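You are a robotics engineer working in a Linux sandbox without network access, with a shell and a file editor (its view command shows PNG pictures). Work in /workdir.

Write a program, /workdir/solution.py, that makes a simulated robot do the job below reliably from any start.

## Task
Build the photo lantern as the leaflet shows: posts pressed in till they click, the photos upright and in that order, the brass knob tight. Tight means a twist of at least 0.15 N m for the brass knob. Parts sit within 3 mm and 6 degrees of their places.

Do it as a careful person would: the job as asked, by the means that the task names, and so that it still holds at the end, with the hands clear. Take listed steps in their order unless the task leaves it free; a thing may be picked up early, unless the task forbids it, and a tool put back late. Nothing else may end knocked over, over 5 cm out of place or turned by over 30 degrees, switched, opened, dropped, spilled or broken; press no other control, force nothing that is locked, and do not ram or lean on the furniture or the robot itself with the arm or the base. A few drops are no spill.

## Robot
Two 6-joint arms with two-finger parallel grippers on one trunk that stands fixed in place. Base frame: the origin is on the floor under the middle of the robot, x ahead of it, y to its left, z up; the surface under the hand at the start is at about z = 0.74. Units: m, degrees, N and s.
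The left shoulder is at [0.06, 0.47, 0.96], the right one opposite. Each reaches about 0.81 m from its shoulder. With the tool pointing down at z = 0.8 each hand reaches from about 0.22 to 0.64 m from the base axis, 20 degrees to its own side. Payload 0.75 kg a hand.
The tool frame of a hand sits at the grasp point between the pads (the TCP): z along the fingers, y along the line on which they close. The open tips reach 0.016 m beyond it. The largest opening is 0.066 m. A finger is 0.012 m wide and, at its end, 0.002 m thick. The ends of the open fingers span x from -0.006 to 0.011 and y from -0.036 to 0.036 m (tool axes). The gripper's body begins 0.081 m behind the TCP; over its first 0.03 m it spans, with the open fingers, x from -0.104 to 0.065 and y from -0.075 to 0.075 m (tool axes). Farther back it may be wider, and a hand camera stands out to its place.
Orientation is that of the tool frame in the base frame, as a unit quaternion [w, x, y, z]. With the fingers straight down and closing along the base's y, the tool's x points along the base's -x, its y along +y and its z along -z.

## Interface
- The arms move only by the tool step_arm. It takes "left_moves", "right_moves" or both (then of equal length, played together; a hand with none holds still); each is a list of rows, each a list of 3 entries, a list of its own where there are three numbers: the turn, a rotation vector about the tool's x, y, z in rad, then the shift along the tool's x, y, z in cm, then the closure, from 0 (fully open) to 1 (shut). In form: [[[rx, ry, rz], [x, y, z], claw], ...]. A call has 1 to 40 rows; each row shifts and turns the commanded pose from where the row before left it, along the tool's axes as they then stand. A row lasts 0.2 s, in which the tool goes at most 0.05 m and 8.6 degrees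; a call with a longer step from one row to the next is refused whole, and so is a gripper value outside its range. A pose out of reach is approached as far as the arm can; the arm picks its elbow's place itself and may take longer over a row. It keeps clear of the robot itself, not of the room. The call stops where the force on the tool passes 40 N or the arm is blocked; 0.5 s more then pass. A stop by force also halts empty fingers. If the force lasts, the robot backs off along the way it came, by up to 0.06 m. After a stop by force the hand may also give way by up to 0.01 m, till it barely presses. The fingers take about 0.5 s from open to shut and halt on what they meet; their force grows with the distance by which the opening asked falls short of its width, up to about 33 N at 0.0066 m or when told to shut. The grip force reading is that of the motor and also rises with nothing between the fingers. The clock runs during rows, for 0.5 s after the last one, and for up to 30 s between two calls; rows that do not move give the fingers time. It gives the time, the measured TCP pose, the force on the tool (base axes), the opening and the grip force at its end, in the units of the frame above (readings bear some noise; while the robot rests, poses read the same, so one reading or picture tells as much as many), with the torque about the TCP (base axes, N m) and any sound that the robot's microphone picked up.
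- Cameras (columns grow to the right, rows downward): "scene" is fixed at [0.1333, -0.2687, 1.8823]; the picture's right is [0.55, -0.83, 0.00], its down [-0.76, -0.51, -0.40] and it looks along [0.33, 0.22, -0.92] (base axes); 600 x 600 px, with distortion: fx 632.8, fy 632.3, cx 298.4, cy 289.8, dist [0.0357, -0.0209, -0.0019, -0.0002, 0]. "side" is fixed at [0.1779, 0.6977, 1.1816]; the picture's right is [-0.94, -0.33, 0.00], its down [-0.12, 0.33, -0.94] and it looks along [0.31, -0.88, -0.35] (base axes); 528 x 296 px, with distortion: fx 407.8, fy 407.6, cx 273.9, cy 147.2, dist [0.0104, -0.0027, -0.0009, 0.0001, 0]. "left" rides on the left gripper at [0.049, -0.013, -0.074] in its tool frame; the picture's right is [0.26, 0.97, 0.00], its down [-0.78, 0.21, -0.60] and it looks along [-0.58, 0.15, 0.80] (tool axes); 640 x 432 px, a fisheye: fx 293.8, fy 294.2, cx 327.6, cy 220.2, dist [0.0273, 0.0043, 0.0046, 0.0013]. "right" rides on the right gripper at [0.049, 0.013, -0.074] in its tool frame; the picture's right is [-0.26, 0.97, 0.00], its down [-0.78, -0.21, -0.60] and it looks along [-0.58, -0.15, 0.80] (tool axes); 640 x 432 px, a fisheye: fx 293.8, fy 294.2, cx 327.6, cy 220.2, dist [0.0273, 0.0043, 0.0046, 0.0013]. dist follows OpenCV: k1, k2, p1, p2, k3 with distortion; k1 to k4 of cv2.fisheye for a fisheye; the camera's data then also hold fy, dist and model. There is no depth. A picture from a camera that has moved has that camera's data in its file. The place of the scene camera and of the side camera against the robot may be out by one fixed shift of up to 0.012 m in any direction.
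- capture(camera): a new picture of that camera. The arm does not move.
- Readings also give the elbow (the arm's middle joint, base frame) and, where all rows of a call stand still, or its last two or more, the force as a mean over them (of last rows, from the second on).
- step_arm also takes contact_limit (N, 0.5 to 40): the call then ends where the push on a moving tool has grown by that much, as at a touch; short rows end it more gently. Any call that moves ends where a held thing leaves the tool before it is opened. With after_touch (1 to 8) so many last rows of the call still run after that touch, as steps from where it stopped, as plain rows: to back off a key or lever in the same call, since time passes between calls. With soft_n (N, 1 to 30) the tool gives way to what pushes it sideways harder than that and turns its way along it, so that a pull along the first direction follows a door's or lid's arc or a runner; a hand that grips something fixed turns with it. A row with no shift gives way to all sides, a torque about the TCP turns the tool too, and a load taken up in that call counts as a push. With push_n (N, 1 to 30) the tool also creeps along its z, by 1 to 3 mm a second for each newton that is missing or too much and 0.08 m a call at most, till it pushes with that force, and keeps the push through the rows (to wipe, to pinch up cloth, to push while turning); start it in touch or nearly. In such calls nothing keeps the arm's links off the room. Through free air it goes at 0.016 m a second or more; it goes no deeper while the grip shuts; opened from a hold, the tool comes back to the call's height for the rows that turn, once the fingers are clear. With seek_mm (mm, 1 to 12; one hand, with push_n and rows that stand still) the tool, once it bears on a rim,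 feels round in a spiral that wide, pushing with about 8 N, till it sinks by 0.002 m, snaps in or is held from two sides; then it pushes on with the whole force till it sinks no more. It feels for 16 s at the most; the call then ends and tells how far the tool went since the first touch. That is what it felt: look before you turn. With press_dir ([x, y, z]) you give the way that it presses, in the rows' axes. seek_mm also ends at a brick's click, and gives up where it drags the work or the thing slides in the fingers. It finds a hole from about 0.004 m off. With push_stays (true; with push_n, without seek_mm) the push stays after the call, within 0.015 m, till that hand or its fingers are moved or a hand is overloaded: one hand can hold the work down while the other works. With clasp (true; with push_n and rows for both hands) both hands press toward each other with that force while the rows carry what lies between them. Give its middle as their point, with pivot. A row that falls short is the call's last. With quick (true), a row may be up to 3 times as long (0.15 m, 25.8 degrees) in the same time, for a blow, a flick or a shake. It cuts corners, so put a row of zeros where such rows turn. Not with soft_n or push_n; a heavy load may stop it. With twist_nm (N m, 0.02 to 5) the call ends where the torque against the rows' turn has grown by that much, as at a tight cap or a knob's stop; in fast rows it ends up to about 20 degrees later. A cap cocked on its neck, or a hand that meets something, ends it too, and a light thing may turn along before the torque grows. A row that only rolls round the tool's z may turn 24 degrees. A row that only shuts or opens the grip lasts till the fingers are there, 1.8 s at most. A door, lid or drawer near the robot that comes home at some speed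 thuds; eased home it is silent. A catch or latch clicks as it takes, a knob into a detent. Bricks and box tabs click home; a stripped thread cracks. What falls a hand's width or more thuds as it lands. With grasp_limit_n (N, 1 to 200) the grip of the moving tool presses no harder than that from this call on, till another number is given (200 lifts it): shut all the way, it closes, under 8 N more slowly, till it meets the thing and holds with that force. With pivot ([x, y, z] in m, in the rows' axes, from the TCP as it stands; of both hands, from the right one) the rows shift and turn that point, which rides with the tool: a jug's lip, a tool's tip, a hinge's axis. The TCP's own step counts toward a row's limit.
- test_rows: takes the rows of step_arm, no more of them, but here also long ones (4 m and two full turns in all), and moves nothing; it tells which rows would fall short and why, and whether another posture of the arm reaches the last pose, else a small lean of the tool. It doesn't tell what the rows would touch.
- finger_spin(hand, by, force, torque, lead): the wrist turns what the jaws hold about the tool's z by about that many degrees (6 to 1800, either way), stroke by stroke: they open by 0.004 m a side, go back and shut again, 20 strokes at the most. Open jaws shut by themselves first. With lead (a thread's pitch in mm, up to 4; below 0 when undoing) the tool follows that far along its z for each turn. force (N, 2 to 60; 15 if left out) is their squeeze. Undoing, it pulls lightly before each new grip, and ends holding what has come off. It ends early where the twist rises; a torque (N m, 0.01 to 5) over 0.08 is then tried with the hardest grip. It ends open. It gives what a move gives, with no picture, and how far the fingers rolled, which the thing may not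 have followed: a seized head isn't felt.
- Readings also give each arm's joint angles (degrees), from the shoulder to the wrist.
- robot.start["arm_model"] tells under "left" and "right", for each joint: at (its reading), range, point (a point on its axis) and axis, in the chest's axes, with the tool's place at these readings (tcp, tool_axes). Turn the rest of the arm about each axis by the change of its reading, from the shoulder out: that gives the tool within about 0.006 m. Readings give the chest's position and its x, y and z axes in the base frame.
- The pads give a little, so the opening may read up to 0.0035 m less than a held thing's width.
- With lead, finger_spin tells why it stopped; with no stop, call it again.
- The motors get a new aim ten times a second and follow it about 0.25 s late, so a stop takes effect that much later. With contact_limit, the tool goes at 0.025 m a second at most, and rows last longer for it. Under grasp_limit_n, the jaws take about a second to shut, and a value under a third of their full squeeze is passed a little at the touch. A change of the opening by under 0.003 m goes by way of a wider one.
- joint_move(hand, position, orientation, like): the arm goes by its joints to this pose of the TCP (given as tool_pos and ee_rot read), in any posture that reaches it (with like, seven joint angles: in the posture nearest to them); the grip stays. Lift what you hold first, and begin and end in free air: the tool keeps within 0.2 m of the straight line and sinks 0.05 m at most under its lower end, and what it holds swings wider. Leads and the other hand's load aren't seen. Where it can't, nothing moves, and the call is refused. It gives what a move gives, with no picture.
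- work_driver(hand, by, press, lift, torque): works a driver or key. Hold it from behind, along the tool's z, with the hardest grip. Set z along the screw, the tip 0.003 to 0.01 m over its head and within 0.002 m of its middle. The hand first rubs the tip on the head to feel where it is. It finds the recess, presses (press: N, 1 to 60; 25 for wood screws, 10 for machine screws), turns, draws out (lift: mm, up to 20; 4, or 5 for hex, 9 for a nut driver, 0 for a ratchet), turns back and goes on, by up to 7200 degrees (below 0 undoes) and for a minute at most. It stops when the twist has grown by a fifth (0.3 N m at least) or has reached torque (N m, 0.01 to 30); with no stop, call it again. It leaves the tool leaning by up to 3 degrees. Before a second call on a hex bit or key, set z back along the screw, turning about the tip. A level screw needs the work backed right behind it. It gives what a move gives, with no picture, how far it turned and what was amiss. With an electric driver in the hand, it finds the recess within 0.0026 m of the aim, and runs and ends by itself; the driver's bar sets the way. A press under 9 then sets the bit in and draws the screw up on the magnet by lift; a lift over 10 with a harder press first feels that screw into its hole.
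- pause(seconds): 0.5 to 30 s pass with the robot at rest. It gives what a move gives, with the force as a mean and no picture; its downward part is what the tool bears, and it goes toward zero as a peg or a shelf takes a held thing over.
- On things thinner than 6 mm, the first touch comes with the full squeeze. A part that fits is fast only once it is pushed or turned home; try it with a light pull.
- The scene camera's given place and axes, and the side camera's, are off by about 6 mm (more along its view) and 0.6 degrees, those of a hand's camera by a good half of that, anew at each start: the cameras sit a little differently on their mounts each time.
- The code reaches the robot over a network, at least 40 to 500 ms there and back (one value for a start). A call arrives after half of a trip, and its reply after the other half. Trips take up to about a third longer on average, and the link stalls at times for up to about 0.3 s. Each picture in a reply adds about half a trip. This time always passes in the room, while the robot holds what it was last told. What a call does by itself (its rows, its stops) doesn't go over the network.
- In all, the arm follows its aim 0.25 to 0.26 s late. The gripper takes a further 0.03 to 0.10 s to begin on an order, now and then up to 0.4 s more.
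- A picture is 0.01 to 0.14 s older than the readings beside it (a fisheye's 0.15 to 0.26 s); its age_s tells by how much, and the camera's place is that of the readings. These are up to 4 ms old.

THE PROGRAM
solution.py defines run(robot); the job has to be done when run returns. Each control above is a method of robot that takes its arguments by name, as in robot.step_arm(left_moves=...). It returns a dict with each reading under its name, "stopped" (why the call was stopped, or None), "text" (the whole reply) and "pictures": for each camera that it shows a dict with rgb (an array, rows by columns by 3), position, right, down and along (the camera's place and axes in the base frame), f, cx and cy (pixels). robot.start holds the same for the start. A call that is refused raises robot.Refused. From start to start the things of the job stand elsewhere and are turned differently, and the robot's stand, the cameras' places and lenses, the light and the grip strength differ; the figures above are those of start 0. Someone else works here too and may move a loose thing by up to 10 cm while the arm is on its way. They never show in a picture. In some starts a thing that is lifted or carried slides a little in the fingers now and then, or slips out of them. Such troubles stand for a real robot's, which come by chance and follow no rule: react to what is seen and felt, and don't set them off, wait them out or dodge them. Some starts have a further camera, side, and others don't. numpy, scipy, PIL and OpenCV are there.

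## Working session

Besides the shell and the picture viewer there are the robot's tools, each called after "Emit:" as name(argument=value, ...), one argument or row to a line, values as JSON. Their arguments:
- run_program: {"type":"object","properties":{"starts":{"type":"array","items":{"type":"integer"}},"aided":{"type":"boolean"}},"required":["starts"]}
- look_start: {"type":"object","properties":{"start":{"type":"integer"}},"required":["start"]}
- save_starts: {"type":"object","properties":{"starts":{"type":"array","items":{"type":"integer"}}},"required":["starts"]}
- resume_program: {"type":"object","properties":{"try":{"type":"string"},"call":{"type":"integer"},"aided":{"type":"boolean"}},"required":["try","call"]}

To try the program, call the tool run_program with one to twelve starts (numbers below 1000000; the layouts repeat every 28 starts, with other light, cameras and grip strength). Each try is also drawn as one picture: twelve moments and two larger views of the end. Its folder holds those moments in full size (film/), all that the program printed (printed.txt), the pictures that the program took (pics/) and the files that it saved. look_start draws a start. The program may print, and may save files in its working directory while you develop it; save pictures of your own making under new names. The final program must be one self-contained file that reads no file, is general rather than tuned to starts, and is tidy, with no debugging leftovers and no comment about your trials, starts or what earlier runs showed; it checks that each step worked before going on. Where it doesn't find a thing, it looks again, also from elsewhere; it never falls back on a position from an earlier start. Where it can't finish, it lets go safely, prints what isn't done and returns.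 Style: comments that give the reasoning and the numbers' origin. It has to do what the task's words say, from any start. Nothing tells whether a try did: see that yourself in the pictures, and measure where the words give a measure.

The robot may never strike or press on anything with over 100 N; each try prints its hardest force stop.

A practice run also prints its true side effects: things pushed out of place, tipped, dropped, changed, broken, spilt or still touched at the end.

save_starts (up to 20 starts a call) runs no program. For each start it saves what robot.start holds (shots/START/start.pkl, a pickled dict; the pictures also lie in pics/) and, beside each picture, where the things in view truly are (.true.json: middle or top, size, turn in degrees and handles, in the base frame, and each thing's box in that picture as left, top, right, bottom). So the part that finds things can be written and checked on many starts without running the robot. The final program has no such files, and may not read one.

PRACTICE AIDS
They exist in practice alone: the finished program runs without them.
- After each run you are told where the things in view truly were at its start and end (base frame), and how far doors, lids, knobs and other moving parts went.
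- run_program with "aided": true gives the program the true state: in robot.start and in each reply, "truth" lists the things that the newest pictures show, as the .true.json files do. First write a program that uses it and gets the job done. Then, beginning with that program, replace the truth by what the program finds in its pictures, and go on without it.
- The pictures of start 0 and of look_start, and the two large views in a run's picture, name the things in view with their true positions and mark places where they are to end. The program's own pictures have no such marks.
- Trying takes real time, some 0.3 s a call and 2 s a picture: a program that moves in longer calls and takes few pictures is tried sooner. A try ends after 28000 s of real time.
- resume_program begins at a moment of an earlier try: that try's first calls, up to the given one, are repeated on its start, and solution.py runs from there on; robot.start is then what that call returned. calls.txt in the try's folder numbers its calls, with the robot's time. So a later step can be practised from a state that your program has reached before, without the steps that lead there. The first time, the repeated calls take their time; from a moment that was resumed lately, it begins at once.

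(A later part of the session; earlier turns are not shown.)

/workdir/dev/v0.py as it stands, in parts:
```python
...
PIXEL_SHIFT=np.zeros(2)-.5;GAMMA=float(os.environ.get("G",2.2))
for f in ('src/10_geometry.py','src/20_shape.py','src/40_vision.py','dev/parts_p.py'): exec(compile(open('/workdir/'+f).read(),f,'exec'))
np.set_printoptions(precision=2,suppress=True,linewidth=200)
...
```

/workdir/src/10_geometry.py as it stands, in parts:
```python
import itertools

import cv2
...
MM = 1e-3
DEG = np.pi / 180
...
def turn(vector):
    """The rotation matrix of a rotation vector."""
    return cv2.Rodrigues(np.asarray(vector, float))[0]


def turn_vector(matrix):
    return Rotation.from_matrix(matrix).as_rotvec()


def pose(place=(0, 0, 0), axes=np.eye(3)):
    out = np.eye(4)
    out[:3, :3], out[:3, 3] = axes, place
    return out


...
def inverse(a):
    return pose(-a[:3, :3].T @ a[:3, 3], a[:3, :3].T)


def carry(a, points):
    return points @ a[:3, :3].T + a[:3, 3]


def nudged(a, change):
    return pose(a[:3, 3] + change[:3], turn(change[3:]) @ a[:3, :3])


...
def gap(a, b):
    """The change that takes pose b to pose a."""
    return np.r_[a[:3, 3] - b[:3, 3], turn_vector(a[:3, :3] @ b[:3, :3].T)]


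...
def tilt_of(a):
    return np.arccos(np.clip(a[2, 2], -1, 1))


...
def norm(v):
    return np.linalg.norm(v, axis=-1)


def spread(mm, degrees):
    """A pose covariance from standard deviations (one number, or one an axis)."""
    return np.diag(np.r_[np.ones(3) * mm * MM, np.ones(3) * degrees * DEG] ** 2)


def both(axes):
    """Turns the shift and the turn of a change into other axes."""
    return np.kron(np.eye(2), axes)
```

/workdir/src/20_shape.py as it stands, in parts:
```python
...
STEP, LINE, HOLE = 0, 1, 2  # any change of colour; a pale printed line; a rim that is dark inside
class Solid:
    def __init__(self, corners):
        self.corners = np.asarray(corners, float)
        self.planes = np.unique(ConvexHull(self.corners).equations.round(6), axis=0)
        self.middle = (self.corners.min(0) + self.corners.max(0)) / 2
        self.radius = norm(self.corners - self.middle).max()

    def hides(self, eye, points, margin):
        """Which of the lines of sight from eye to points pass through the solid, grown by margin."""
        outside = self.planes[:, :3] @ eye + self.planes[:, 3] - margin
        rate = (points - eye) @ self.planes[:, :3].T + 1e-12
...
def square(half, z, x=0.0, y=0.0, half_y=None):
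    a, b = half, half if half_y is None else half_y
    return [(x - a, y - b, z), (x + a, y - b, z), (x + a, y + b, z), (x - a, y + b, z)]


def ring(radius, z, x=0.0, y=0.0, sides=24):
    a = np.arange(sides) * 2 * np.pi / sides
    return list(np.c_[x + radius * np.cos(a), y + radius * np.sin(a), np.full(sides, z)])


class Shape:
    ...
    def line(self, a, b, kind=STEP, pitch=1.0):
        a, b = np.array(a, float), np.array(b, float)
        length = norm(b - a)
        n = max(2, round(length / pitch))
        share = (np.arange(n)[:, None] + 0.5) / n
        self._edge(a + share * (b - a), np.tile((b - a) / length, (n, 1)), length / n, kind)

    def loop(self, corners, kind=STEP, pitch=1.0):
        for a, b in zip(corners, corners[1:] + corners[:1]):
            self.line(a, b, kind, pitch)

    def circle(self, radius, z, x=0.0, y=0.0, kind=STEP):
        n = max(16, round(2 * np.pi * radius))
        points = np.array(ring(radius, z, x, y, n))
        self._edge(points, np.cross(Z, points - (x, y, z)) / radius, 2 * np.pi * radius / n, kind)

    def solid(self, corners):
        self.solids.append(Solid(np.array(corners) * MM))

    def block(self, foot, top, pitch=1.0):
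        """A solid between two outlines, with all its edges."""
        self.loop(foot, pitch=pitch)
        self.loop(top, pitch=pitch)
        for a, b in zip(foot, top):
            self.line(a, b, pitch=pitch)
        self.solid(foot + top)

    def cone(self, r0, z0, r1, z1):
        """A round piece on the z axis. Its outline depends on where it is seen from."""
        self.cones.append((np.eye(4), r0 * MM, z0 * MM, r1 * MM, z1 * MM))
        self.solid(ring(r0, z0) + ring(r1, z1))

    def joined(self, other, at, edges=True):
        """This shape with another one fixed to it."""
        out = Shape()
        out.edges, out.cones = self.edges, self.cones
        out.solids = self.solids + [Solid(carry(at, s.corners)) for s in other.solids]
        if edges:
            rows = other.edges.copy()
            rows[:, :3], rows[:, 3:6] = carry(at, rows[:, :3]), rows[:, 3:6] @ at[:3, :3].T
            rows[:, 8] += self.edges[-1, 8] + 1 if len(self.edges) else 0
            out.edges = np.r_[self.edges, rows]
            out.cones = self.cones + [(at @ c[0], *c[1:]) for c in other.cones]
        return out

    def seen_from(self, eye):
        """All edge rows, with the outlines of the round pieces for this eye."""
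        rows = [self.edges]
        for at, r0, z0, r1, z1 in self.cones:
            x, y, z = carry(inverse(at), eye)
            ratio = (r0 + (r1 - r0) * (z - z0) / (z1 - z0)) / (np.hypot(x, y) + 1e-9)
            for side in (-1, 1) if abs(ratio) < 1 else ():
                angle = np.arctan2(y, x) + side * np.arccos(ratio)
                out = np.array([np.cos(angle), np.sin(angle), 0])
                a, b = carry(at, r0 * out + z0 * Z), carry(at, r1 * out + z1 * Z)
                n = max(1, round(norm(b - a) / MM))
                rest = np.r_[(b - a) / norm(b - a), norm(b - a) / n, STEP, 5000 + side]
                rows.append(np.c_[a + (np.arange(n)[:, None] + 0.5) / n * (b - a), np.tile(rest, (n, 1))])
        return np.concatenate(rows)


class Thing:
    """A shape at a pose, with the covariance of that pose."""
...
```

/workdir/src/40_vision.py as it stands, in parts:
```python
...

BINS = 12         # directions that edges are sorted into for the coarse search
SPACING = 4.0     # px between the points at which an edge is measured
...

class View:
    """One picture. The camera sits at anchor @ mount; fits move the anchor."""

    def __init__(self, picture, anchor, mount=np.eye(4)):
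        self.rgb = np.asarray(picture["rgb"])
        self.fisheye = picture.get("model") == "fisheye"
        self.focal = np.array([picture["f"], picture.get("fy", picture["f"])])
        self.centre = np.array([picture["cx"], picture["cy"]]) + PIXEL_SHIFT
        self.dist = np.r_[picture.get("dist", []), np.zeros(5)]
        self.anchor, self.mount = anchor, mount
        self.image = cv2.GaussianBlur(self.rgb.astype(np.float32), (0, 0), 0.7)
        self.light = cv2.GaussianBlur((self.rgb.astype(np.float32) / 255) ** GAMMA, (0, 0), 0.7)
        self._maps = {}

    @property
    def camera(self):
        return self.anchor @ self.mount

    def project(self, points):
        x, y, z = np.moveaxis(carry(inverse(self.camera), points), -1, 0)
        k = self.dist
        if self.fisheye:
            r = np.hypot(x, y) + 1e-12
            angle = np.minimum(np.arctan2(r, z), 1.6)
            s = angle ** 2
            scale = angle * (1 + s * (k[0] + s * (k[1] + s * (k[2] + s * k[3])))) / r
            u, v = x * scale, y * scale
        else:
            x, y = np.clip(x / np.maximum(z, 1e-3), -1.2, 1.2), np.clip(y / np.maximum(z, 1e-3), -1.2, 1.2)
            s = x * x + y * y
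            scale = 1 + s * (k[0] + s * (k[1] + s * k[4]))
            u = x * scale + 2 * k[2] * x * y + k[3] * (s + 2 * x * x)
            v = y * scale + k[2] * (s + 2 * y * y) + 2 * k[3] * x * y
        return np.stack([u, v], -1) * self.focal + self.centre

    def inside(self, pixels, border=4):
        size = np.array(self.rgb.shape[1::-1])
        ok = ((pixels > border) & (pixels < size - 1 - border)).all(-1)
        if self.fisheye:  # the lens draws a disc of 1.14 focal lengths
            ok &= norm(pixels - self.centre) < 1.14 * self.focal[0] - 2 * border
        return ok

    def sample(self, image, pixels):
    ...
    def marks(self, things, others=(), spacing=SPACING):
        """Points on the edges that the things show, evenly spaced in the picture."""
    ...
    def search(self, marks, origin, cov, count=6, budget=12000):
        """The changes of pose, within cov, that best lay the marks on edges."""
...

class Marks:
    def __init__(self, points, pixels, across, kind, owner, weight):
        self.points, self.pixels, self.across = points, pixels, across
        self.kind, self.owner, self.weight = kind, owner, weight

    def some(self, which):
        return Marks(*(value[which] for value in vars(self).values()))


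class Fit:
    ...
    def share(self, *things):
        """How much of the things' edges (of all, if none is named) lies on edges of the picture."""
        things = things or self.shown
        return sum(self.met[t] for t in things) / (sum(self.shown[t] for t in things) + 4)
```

View /workdir/tmp/a.png

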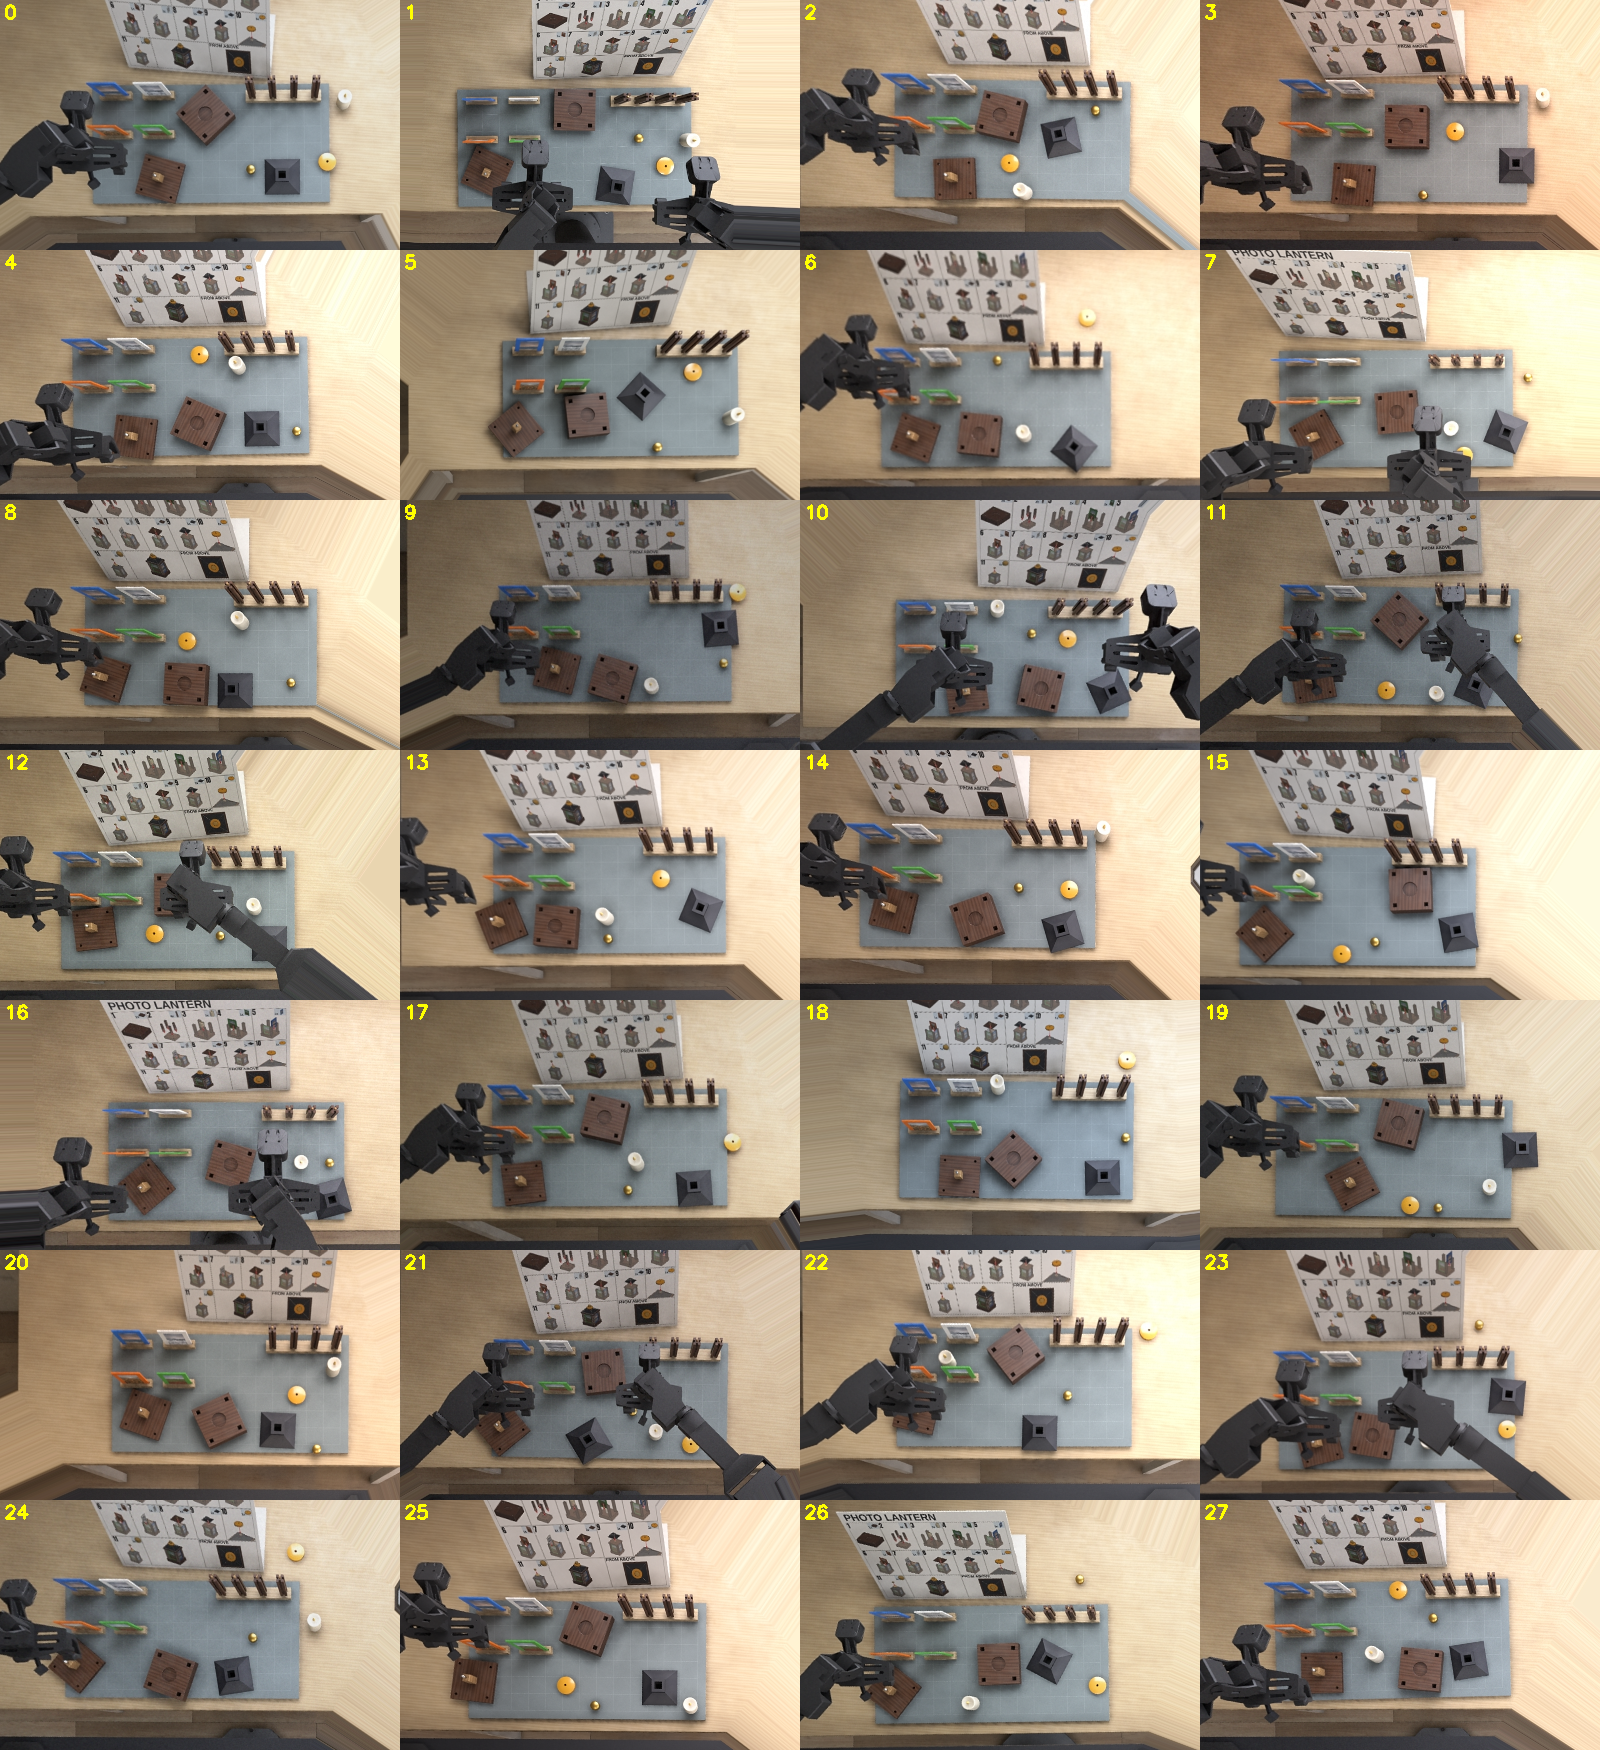

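```bash
cd /workdir && python3 - <<'E'
import re
s=open('src/20_shape.py').read()
s=s.replace('''        self.corners = np.asarray(corners, float)
        self.planes = np.unique(ConvexHull(self.corners).equations.round(6), axis=0)
        self.middle = (self.corners.min(0) + self.corners.max(0)) / 2
        self.radius = norm(self.corners - self.middle).max()
''','''        self.corners = np.asarray(corners, float)
        hull = ConvexHull(self.corners)
        self.planes = np.unique(hull.equations.round(6), axis=0)
        self.middle = (self.corners.min(0) + self.corners.max(0)) / 2
        self.radius = norm(self.corners - self.middle).max()
        ends = self.corners[np.c_[hull.simplices.ravel(), np.roll(hull.simplices, 1, 1).ravel()]]
        self.skin = np.concatenate([np.linspace(a, b, int(norm(b - a) / (8 * MM)) + 2) for a, b in ends])
''')
s=s.replace('''    def joined(self, other, at, edges=True):
        """This shape with another one fixed to it."""
        out = Shape()
        out.edges, out.cones = self.edges, self.cones
        out.solids = self.solids + [Solid(carry(at, s.corners)) for s in other.solids]
        if edges:
            rows = other.edges.copy()
            rows[:, :3], rows[:, 3:6] = carry(at, rows[:, :3]), rows[:, 3:6] @ at[:3, :3].T
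            rows[:, 8] += self.edges[-1, 8] + 1 if len(self.edges) else 0
            out.edges = np.r_[self.edges, rows]
            out.cones = self.cones + [(at @ c[0], *c[1:]) for c in other.cones]
        return out
''','''    @functools.cached_property
    def skin(self):
        """Points all over the solids, thinned out to one in 4 mm; corners come first."""
        points = np.concatenate([s.corners for s in self.solids] + [s.skin for s in self.solids])
        return points[np.unique(np.floor(points / (4 * MM)), axis=0, return_index=True)[1]]

    @functools.cached_property
    def box(self):
        return self.skin.min(0), self.skin.max(0)

    def clearance(self, points, enough):
        points = points[((points > self.box[0] - enough) & (points < self.box[1] + enough)).all(1)]
        return min(s.clearance(points).min(initial=enough) for s in self.solids) if len(points) else enough
''')
s=s.replace('''        self.cones.append((np.eye(4), r0 * MM, z0 * MM, r1 * MM, z1 * MM))''','''        self.cones.append(np.array([r0, z0, r1, z1]) * MM)''')
s=s.replace('''        for at, r0, z0, r1, z1 in self.cones:
            x, y, z = carry(inverse(at), eye)
''','''        x, y, z = eye
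        for r0, z0, r1, z1 in self.cones:
''')
s=s.replace("a, b = carry(at, r0 * out + z0 * Z), carry(at, r1 * out + z1 * Z)","a, b = r0 * out + z0 * Z, r1 * out + z1 * Z")
s+='''
    @property
    def middle(self):
        return carry(self.pose, sum(self.shape.box) / 2)

    @property
    def radius(self):
        return norm(self.shape.box[1] - self.shape.box[0]) / 2

    def at(self, other_pose, margin=None):
        """A stand-in for this thing at another pose."""
        return Thing(self.name, self.shape, other_pose, self.cov, self.margin if margin is None else margin)

    def distance(self, other, enough):
        """How far the two are apart (below zero if they overlap), counted up to enough."""
        if norm(self.middle - other.middle) > self.radius + other.radius + enough:
            return enough
        between = inverse(other.pose) @ self.pose
        return min(other.shape.clearance(carry(between, self.shape.skin), enough),
                   self.shape.clearance(carry(inverse(between), other.shape.skin), enough))
'''
open('src/20_shape.py','w').write(s)
s=open('src/10_geometry.py').read()
s=s.replace("import itertools\n","import functools\nimport itertools\n")
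s+='''

def turned_cov(cov, axes):
    return both(axes) @ cov @ both(axes).T
'''
open('src/10_geometry.py','w').write(s)
s=open('src/40_vision.py').read()
s=s.replace('''BINS = 12 ''','''PIXEL_SHIFT = -0.5  # the given centre counts from a pixel's corner, OpenCV from its middle
GAMMA = 1.5       # pixel values to this power are about proportional to light
BINS = 12 ''')
s=s.replace('''class View:''','''def camera_pose(picture):
    axes = np.c_[picture["right"], picture["down"], picture["along"]]
    return pose(picture["position"], Rotation.from_matrix(axes).as_matrix())


class View:''')
open('src/40_vision.py','w').write(s)
E
cat > src/30_parts.py <<'E'


# ---------------------------------------------------------------------------
# The kit and the hand. Sizes are in millimetres, measured in close-up pictures.
# A part's origin lies under its middle, on the face that it rests on when built in.
# ---------------------------------------------------------------------------

TABLE_Z = 0.74                  # m, as the task says
BOARD_Z = TABLE_Z + 9 * MM      # the top of the project board
BOARD_HALF = (174.3, 349.5)
RACK_PLACES = [(135, y, 13.8) for y in (-125, -185, -245, -305)]
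STAND_PLACES = [(x, y, 0) for x in (25.2, 140.2) for y in (150, 275)]

CORNER = 45         # from the lantern's axis to a post's, along either side
BASE_TOP = 30
RECESS_FLOOR = 25
TENON = 13          # a post's square foot
POST_TOP = 102
PEG_TOP = 111
DECK_TOP = 10
BLOCK_TOP = 43
STUD_TOP = 62
ROOF_TOP = 34
COWL_TOP = 12


def board_shape():
    shape = Shape()
    shape.loop(square(BOARD_HALF[0], 0, half_y=BOARD_HALF[1]), pitch=2)
    for x in range(-150, 151, 50):
        shape.line((x, -325, 0), (x, 325, 0), LINE, 2)
    for y in range(-325, 326, 50):
        shape.line((-150, y, 0), (150, y, 0), LINE, 2)
    shape.block(square(16, 0, 135, -215, 110), square(16, 13.7, 135, -215, 110))
    for x, y, _ in STAND_PLACES:
        shape.block(square(11, 0, x, y, 46), square(11, 13.7, x, y, 46))
    return shape


def leaflet_shape():
    """A card folded like a tent."""
    shape = Shape()
    front = [(-96, -210, 0), (-96, 210, 0), (0, 210, 265), (0, -210, 265)]
    shape.loop(front, pitch=3)
    shape.solid(front + [(96, -210, 0), (96, 210, 0)])
    return shape


def base_shape():
    shape = Shape()
    shape.block(square(60, 0), square(60, BASE_TOP))
    for x, y, _ in square(CORNER, 0):
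        shape.loop(square(6, BASE_TOP, x, y), HOLE)
    shape.circle(21, BASE_TOP)
    return shape


def post_shape():
    shape = Shape()
    half, groove, core = 9.9, 2.7, 5.4
    outline = []
    for quarter in range(4):
        axes = turn(quarter * 90 * DEG * Z)
        outline += [axes @ (x, y, 0) for x, y in
                    ((half, -groove), (core, -groove), (core, groove), (half, groove), (half, half))]
        shape.solid([axes @ corner for corner in itertools.product((groove, half), (groove, half), (0, POST_TOP))])
        for foot in (outline[-5], outline[-2], outline[-1]):
            shape.line(foot, foot + POST_TOP * Z)
    shape.solid(square(core, 0) + square(core, POST_TOP))
    shape.loop(outline)
    shape.loop([corner + POST_TOP * Z for corner in outline])
    shape.cone(3, POST_TOP, 3, 108)
    shape.cone(3, 108, 1.9, PEG_TOP)
    shape.circle(1.9, PEG_TOP)
    shape.block(square(5.6, 0.3 - TENON), square(5.6, 0))
    return shape


def photo_shape():
    shape = Shape()
    shape.block(square(2, 0, half_y=39), square(2, 100, half_y=39))
    for x in (-2, 2):  # the picture is printed on both faces
        shape.loop([(x, -26.4, 12.4), (x, 26.4, 12.4), (x, 26.4, 87.6), (x, -26.4, 87.6)])
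    return shape


def votive_shape():
    shape = Shape()
    shape.cone(19.9, 0, 19.9, 47.5)
    shape.circle(19.9, 0)
    shape.circle(19.9, 47.5)
    shape.cone(2, 47, 3.8, 53)
    shape.cone(3.8, 53, 0.8, 66)
    return shape


def deck_shape():
    shape = Shape()
    shape.block(square(60, 0), square(60, DECK_TOP - 0.3))
    for x, y, _ in square(CORNER, 0):
        shape.circle(3.5, DECK_TOP - 0.3, x, y, HOLE)
    shape.block(square(10, DECK_TOP), square(10, 41))
    shape.solid(square(10, 41) + square(8.7, BLOCK_TOP))
    shape.loop(square(8.7, BLOCK_TOP))
    shape.cone(2.9, BLOCK_TOP, 2.9, STUD_TOP)
    shape.circle(2.9, STUD_TOP)
    return shape


def roof_shape():
    shape = Shape()
    shape.block(square(52, 0), square(52, 3))
    shape.block(square(19, 22), square(19, ROOF_TOP))
    for a, b in zip(square(52, 3), square(19, 22)):
        shape.line(a, b)
    shape.solid(square(52, 3) + square(19, 22))
    shape.loop(square(10.6, ROOF_TOP), HOLE)
    return shape


def cowl_shape():
    shape = Shape()
    shape.cone(25.9, 0, 25.9, 7.9)
    shape.cone(25.9, 7.9, 3.3, COWL_TOP)
    shape.circle(25.9, 0)
    shape.circle(25.9, 7.9)
    shape.circle(3.3, COWL_TOP, kind=HOLE)
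    return shape


def knob_shape():
    shape = Shape()
    shape.cone(12.5, 0, 12.5, 14.7)
    shape.cone(12.5, 14.7, 9, 18)
    shape.cone(9, 18, 3, 21)
    shape.circle(12.5, 0)
    shape.circle(12.5, 14.7)
    return shape


def finger_shape(side):
    """In the tool's axes, with y counted from the finger's tip outward."""
    def points(*rows):
        return [(x, side * y, z) for x, y, z in rows]

    shape = Shape()
    near, far, back = (9, 0, 16), (-1, 0, 16), (9, 1.5, 16)
    near_root, far_root, back_root = (19.2, 6.1, -38.5), (-25.2, 6.5, -53), (19.6, 24.4, -37)
    window = (3.7, 1.6, 1.9), (-16, 6.8, -55)
    for edge in ((near, far), (near, near_root), (far, far_root), (back, back_root), window):
        shape.line(*points(*edge))
    shape.solid(points(near, far, back, (-1, 1.5, 16), near_root, far_root, back_root, (-25.2, 26, -53),
                       (-22, 8, -60), (20, 8, -60), (20, 28, -60)))
    knuckle = ((20, -38), (26, -42), (28.5, -47), (27.5, -53), (21, -59))
    shape.solid(points(*[(x, y, z) for x, z in knuckle for y in (7, 13 - z / 4)]))
    shape.solid(points(*itertools.product((-34, 21), (7.5, 28), (-54, -85))))
    return shape


def palm_shape():
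    """The gripper's body, its camera, the bracket opposite and the wrist, within the task's bounds."""
    shape = Shape()
    shape.solid(square(32, -81, half_y=75) + square(32, -111, half_y=75))
    shape.solid(square(17, -66, 49, 0, 28) + square(17, -104, 49, 0, 28))
    shape.solid(square(36, -88, -68, 0, 28) + square(36, -150, -68, 0, 28))
    shape.solid(ring(42, -111, sides=8) + ring(42, -240, sides=8))
    return shape


def link_shape():
    """The upper arm or the forearm, along z."""
    shape = Shape()
    shape.solid(ring(48, -40, sides=6) + ring(48, 330, sides=6))
    return shape


FINGERS = {side: finger_shape(side) for side in (-1, 1)}
PALM, LINK = palm_shape(), link_shape()
E
cat > src/50_arm.py <<'E'


# ---------------------------------------------------------------------------
# One arm: its kinematics, its joints' friction, and how far it truly is from its readings
# ---------------------------------------------------------------------------

# Links (m) and the upper arm's bend, from robot.start["arm_model"].
UPPER_ARM, FOREARM, HAND, BEND = 0.3059, 0.300, 0.1997, 11.23 * DEG
STRETCH = 0.598  # shoulder to wrist at most; the last 8 mm cost the elbow its last 18 degrees
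# The joints' ranges less a margin. The wrist stays bent, so that its two rolls never line up.
LOWEST = np.array([-120, -85, 20, -150, 10, -168]) * DEG
HIGHEST = np.array([120, 66, 165, 150, 120, 168]) * DEG
# A joint moves only once its command leads it by the sag plus or minus its friction
# (measured by sweeping each joint to and fro).
SAG = np.array([0, -1.33, -0.4, 0, -0.15, 0]) * DEG
FRICTION = np.array([0.13, 1.0, 0.5, 0.2, 0.27, 0.2]) * DEG
OPEN = 0.066
LOCAL = slice(-6, None)  # the error terms that hold only near the present posture


class Trouble(Exception):
    """A step didn't go as planned."""


class Arm:
    def __init__(self, robot, side):
        self.robot, self.side = robot, side
        start = robot.start
        self.shoulder = np.add(start["chest position"], start["arm_model"][side]["point"][1])
        self.signs = np.array([-1, 1, 1, -1, 1, -1] if side == "left" else [1] * 6)
        self.claw = 0.0
        self.load = self.grip = None  # the thing in the fingers and its pose in the tool's frame
        self.lead = SAG.copy()
        count = self.error_terms(HIGHEST).shape[1]
        self.errors, self.doubt = np.zeros(count), np.eye(count)
        self.read(start)
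        self.looked_from = self.q
        self.stated_mount = inverse(self.reading) @ camera_pose(start["pictures"][side])
        self.mount = self.stated_mount

    # -- Kinematics

    def chain(self, q):
        """The poses of upper arm, forearm and tool, and the tool's Jacobian."""
        waist = turn(q[0] * Z)
        upper = pose(self.shoulder, waist @ turn((q[1] + BEND) * Y))
        fore = pose(carry(upper, UPPER_ARM * Z), waist @ turn((q[1] + q[2]) * Y))
        wrist, rolled = carry(fore, FOREARM * Z), fore[:3, :3] @ turn(q[3] * Z)
        axes = rolled @ turn(q[4] * Y) @ turn(q[5] * Z)
        tool = pose(wrist + HAND * axes[:, 2], axes)
        about = np.array([Z, waist[:, 1], waist[:, 1], fore[:3, 2], rolled[:, 1], axes[:, 2]])
        levers = tool[:3, 3] - np.array([self.shoulder, self.shoulder, fore[:3, 3], wrist, wrist, wrist])
        return upper, fore, tool, np.c_[np.cross(about, levers), about].T

    def joints_for(self, reading):
        """The joint angles for a pose as read (stretched at most to STRETCH), and the stretch it asks."""
        to = carry(reading, -HAND * Z) - self.shoulder
        length = np.clip(norm(to), 0.1, STRETCH)
        elbow = np.arccos((length ** 2 - UPPER_ARM ** 2 - FOREARM ** 2) / (2 * UPPER_ARM * FOREARM))
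        shoulder = np.arccos(to[2] / norm(to)) - np.arctan2(FOREARM * np.sin(elbow), UPPER_ARM + FOREARM * np.cos(elbow))
        waist = np.arctan2(to[1], to[0])
        rest = (turn(waist * Z) @ turn((shoulder + elbow) * Y)).T @ reading[:3, :3]
        return np.array([waist, shoulder - BEND, elbow + BEND, np.arctan2(rest[1, 2], rest[0, 2]),
                         tilt_of(rest), np.arctan2(rest[2, 1], -rest[2, 0])]), norm(to)

    def error_terms(self, q):
        """How each unknown error, at its usual size, takes the true tool away from the read one."""
        _, _, tool, jacobian = self.chain(q)
        zeros = jacobian * np.array([0.7, 0.7, 0.7, 2.5, 2.5, 2.5]) * DEG    # the joints' zero marks
        bending = -jacobian[:, 1:5] * jacobian[2, 1:5] * 2 * DEG             # links that give under their weight
        hand = both(tool[:3, :3]) @ spread(5, 1) ** 0.5                      # the hand on its flange
        stand = np.c_[np.eye(6)[:, :3] * (8 * MM, 8 * MM, 2 * MM),           # the shoulder against the board
                      np.r_[np.cross(Z, tool[:3, 3] - 0.45 * X), Z] * 0.7 * DEG]
        return np.c_[zeros, bending, hand, stand, spread(0.7, 0.15) ** 0.5]

    def tool_at(self, q):
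        return nudged(self.chain(q)[2], self.error_terms(q) @ self.errors)

    def solve(self, tool, rounds=3):
        """The joint angles that truly put the tool at that pose, and the stretch it asks."""
        q, stretch = self.joints_for(tool)
        for _ in range(rounds):
            q, stretch = self.joints_for(nudged(tool, -self.error_terms(q) @ self.errors))
        return q, stretch

    def strain(self, tool):
        """How awkward a pose is: about 1 near a limit, infinite beyond."""
        if self.joints_for(tool)[1] > STRETCH + 0.03:
            return np.inf
        q, stretch = self.solve(tool, 1)
        spare = np.minimum(q - LOWEST, HIGHEST - q)[[1, 3, 4, 5]].min()
        if stretch > STRETCH - 2 * MM or spare < 3 * DEG:
            return np.inf
        return (max(0, stretch - STRETCH + 0.03) / 0.03) ** 2 + max(0, 1 - spare / (20 * DEG)) ** 2 \
            + 0.04 * (q[3] ** 2 + q[5] ** 2)

    def hand(self, tool, width, margin=-0.3 * MM):
        """The two fingers and the palm."""
        fingers = [Thing("finger", FINGERS[s], tool @ pose(s * width / 2 * Y), margin=margin) for s in FINGERS]
        return fingers + [Thing("palm", PALM, tool, margin=margin)]

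    def links(self, q):
        return [Thing("link", LINK, at) for at in self.chain(q)[:2]]

    def body(self, margin=0.0):
        return self.hand(self.tool, self.width, margin) + self.links(self.q)

    # -- What the readings and the camera tell

    def read(self, reply):
        def value(name):
            return np.array(reply[f"{self.side}_{name}"])

        self.width, self.force = float(value("width")), value("contact_force")
        self.q = value("joint angles")[[0, 1, 3, 4, 5, 6]] * self.signs * DEG
        self.refine(pose(value("tool_pos"), Rotation.from_quat(np.roll(value("ee_rot"), -1)).as_matrix()))

    def refine(self, reading):
        """The joints read to 0.1 degrees, which is 1 mm at the hand; the pose fills in the rest."""
        _, _, tool, jacobian = self.chain(self.q)
        weighted = jacobian.T @ np.linalg.inv(spread(0.04, 0.04))
        self.q = self.q + np.linalg.solve(weighted @ jacobian + np.eye(6) / (0.1 * DEG) ** 2,
                                          weighted @ gap(reading, tool))
        self.reading = reading
        self.follow()

    def follow(self):
        self.tool = self.tool_at(self.q)
        if self.load:
            now = self.tool @ self.grip
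            self.load.cov = turned_cov(self.load.cov, now[:3, :3] @ self.load.pose[:3, :3].T)
            self.load.pose = now

    def snap(self):
        """A view from the hand's camera, and the covariance of the tool's pose in it."""
        picture = self.robot.capture(camera=self.side)["pictures"][self.side]
        aim = self.q + self.lead
        self.refine(camera_pose(picture) @ inverse(self.stated_mount))
        self.lead = aim - self.q
        fading = np.ones(len(self.errors))
        fading[LOCAL] = 0.9 * np.exp(-norm(self.q - self.looked_from) / (25 * DEG))
        self.errors = self.errors * fading
        self.doubt = self.doubt * np.outer(fading, fading) + np.diag(1 - fading ** 2)
        self.looked_from = self.q
        self.follow()
        return View(picture, self.tool, self.mount), self.tool_cov()

    def tool_cov(self):
        terms = self.error_terms(self.q)
        return terms @ self.doubt @ terms.T

    def learn(self, tool, cov):
        """A Kalman update of the errors, from the tool's pose and covariance after a fit."""
        before = self.tool_cov()
        gain = self.doubt @ self.error_terms(self.q).T @ np.linalg.inv(before)
        as_read = self.chain(self.q)[2]
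        self.errors = self.errors + gain @ (gap(tool, as_read) - gap(self.tool, as_read))
        self.doubt = self.doubt + gain @ (cov - before) @ gain.T
        self.follow()

    def find_camera(self, picture):
        """The camera sits a few millimetres off its stated place: the fingers' edges tell where."""
        view = View(picture, np.eye(4), self.stated_mount)
        fit = view.find_self(self.hand(np.eye(4), self.width)[:2], spread(3.4, 0.25))
        self.mount = view.camera
        return fit.share()

    # -- Moving

    def call(self, name, **arguments):
        reply = getattr(self.robot, name)(**arguments)
        self.read(reply)
        return reply

    def play(self, path, rest=0, free=True, extra=0.0, **options):
        """Goes through joint angles, with each joint's command led past its friction.

        In free air, a joint that stays behind shows that its lead was less than reckoned.
        In touch (free is False) it is being held back, and extra is a further lead that presses.
        """
        rows, last, lead = [], self.q, self.lead
        aim = last + lead
        now = self.chain(aim)[2]
        for q in path:
            lead = np.where(abs(q - last) > 0.005 * DEG, SAG + np.sign(q - last) * FRICTION,
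                            np.clip(lead, SAG - FRICTION, SAG + FRICTION))
            aim, last = q + lead + extra, q
            step = inverse(now) @ self.chain(aim)[2]
            now = now @ step
            rows += rows_for(step, self.claw)
        rows += rows_for(np.eye(4), self.claw) * rest
        for first in range(0, len(rows), 40):
            reply = self.call("step_arm", **{self.side + "_moves": rows[first:first + 40]}, **options)
            if reply["stopped"] or "out of reach" in reply["text"]:
                self.lead = SAG.copy()
                raise Trouble(reply["stopped"] or "out of reach")
        self.lead = np.clip(aim - self.q, SAG - FRICTION, SAG + FRICTION) if free else aim - self.q
        return reply

    def glide(self, tool, step=8 * MM, **options):
        """Along a straight line, easing in and out."""
        change = gap(tool, self.tool)
        shares = eased(max(norm(change[:3]), 0.15 * norm(change[3:])) / step)
        return self.play([self.solve(nudged(self.tool, share * change))[0] for share in shares], **options)

    def settle(self, tool, point=np.zeros(3), sideways=0.6 * MM, height=1.5 * MM, angle=0.8 * DEG, tries=8):
        """Small steps, till the point (in the tool's frame) is where that pose of the tool puts it.

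        A joint that moves lands 0.35 mm off at random, so each step moves only those that have to.
        """
        for _ in range(tries):
            miss = gap(tool @ pose(point), self.tool @ pose(point))
            if norm(miss[3:]) > angle:
                step = self.solve(tool)[0] - self.q
                step[3:] *= abs(step[3:]) > 0.3 * angle
            elif norm(miss[:2]) > sideways or abs(miss[2]) > height:
                step = np.zeros(6)
            else:
                return True
            jacobian = self.chain(self.q)[3]
            moves = jacobian[:3] + np.cross(jacobian[3:].T, self.tool[:3, :3] @ point).T
            rest = miss[:3] - moves @ step
            for joints in ([0], [2], [1], [0, 2], [0, 1], [1, 2], [0, 1, 2]):
                scale = np.array([sideways, sideways, height])
                own = np.linalg.lstsq(moves[:, joints] / scale[:, None], rest / scale, rcond=None)[0]
                if norm((rest - moves[:, joints] @ own) / scale) < 0.65:
                    break
            step[joints] = own
            self.play([self.q + np.clip(step, -3 * DEG, 3 * DEG)])
        return False

    def set_width(self, width, **options):
        self.claw = float(np.clip(1 - width / OPEN, 0, 1))
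        return self.play([], rest=2, **options)


def rows_for(step, claw):
    """Rows for step_arm that make this step, each within a row's limits of 0.05 m and 8.6 degrees."""
    about = turn_vector(step[:3, :3])
    count = int(max(norm(step[:3, 3]) / 0.048, norm(about) / (8.3 * DEG))) + 1
    return [[(about / count).tolist(), (turn(-about * i / count) @ step[:3, 3] * 100 / count).tolist(), claw]
            for i in range(count)]


def eased(steps):
    """Shares of a way that is so many full steps long, with shorter steps at both ends."""
    count = int(np.ceil(steps + min(steps, 2)))
    speed = np.minimum(np.minimum(np.arange(count), np.arange(count)[::-1]) + 1, 3)
    return np.cumsum(speed) / speed.sum() if count else np.ones(1)
E
python3 - <<'E'
s=open('/workdir/src/40_vision.py').read()
s=s.replace('''

class Marks:''','''
    def find_self(self, things, cov, others=()):
        """Fits this view to things whose poses are known, from the most promising beginnings."""
        expected, tries = self.anchor, []
        for change in self.search(self.marks(things, others), expected[:3, 3], cov, budget=30000):
            self.anchor = nudged(expected, -change)
            tries.append((self.fit(things, {self: (expected, cov)}, others), self.anchor))
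        fit, self.anchor = max(tries, key=lambda found: found[0].share())
        return fit

    def find_thing(self, thing, cov, others=(), count=6):
        """Fits one thing, which lies within cov of its pose, to this view."""
        expected, tries = thing.pose, []
        for change in [np.zeros(6)] + self.search(self.marks([thing], others), expected[:3, 3], cov, count):
            thing.pose = nudged(expected, change)
            tries.append((self.fit([thing], {thing: (expected, cov)}, others, (6, 4, 3)), thing.pose))
        fit, thing.pose = max(tries, key=lambda found: found[0].share())
        return fit


class Marks:''')
open('/workdir/src/40_vision.py','w').write(s)
E
cat runs/005_start35/pics/010_right.json
```

```text
{"position": [0.3752, -0.1195, 1.023], "right": [-0.4291, 0.9033, -0.0064], "down": [0.7281, 0.3499, 0.5894], "along": [0.5346, 0.2483, -0.8078], "f": 293.8, "cx": 327.6, "cy": 220.2, "fy": 294.2, "dist": [0.0273, 0.0043, 0.0046, 0.0013], "model": "fisheye", "age_s": 0.196}
```

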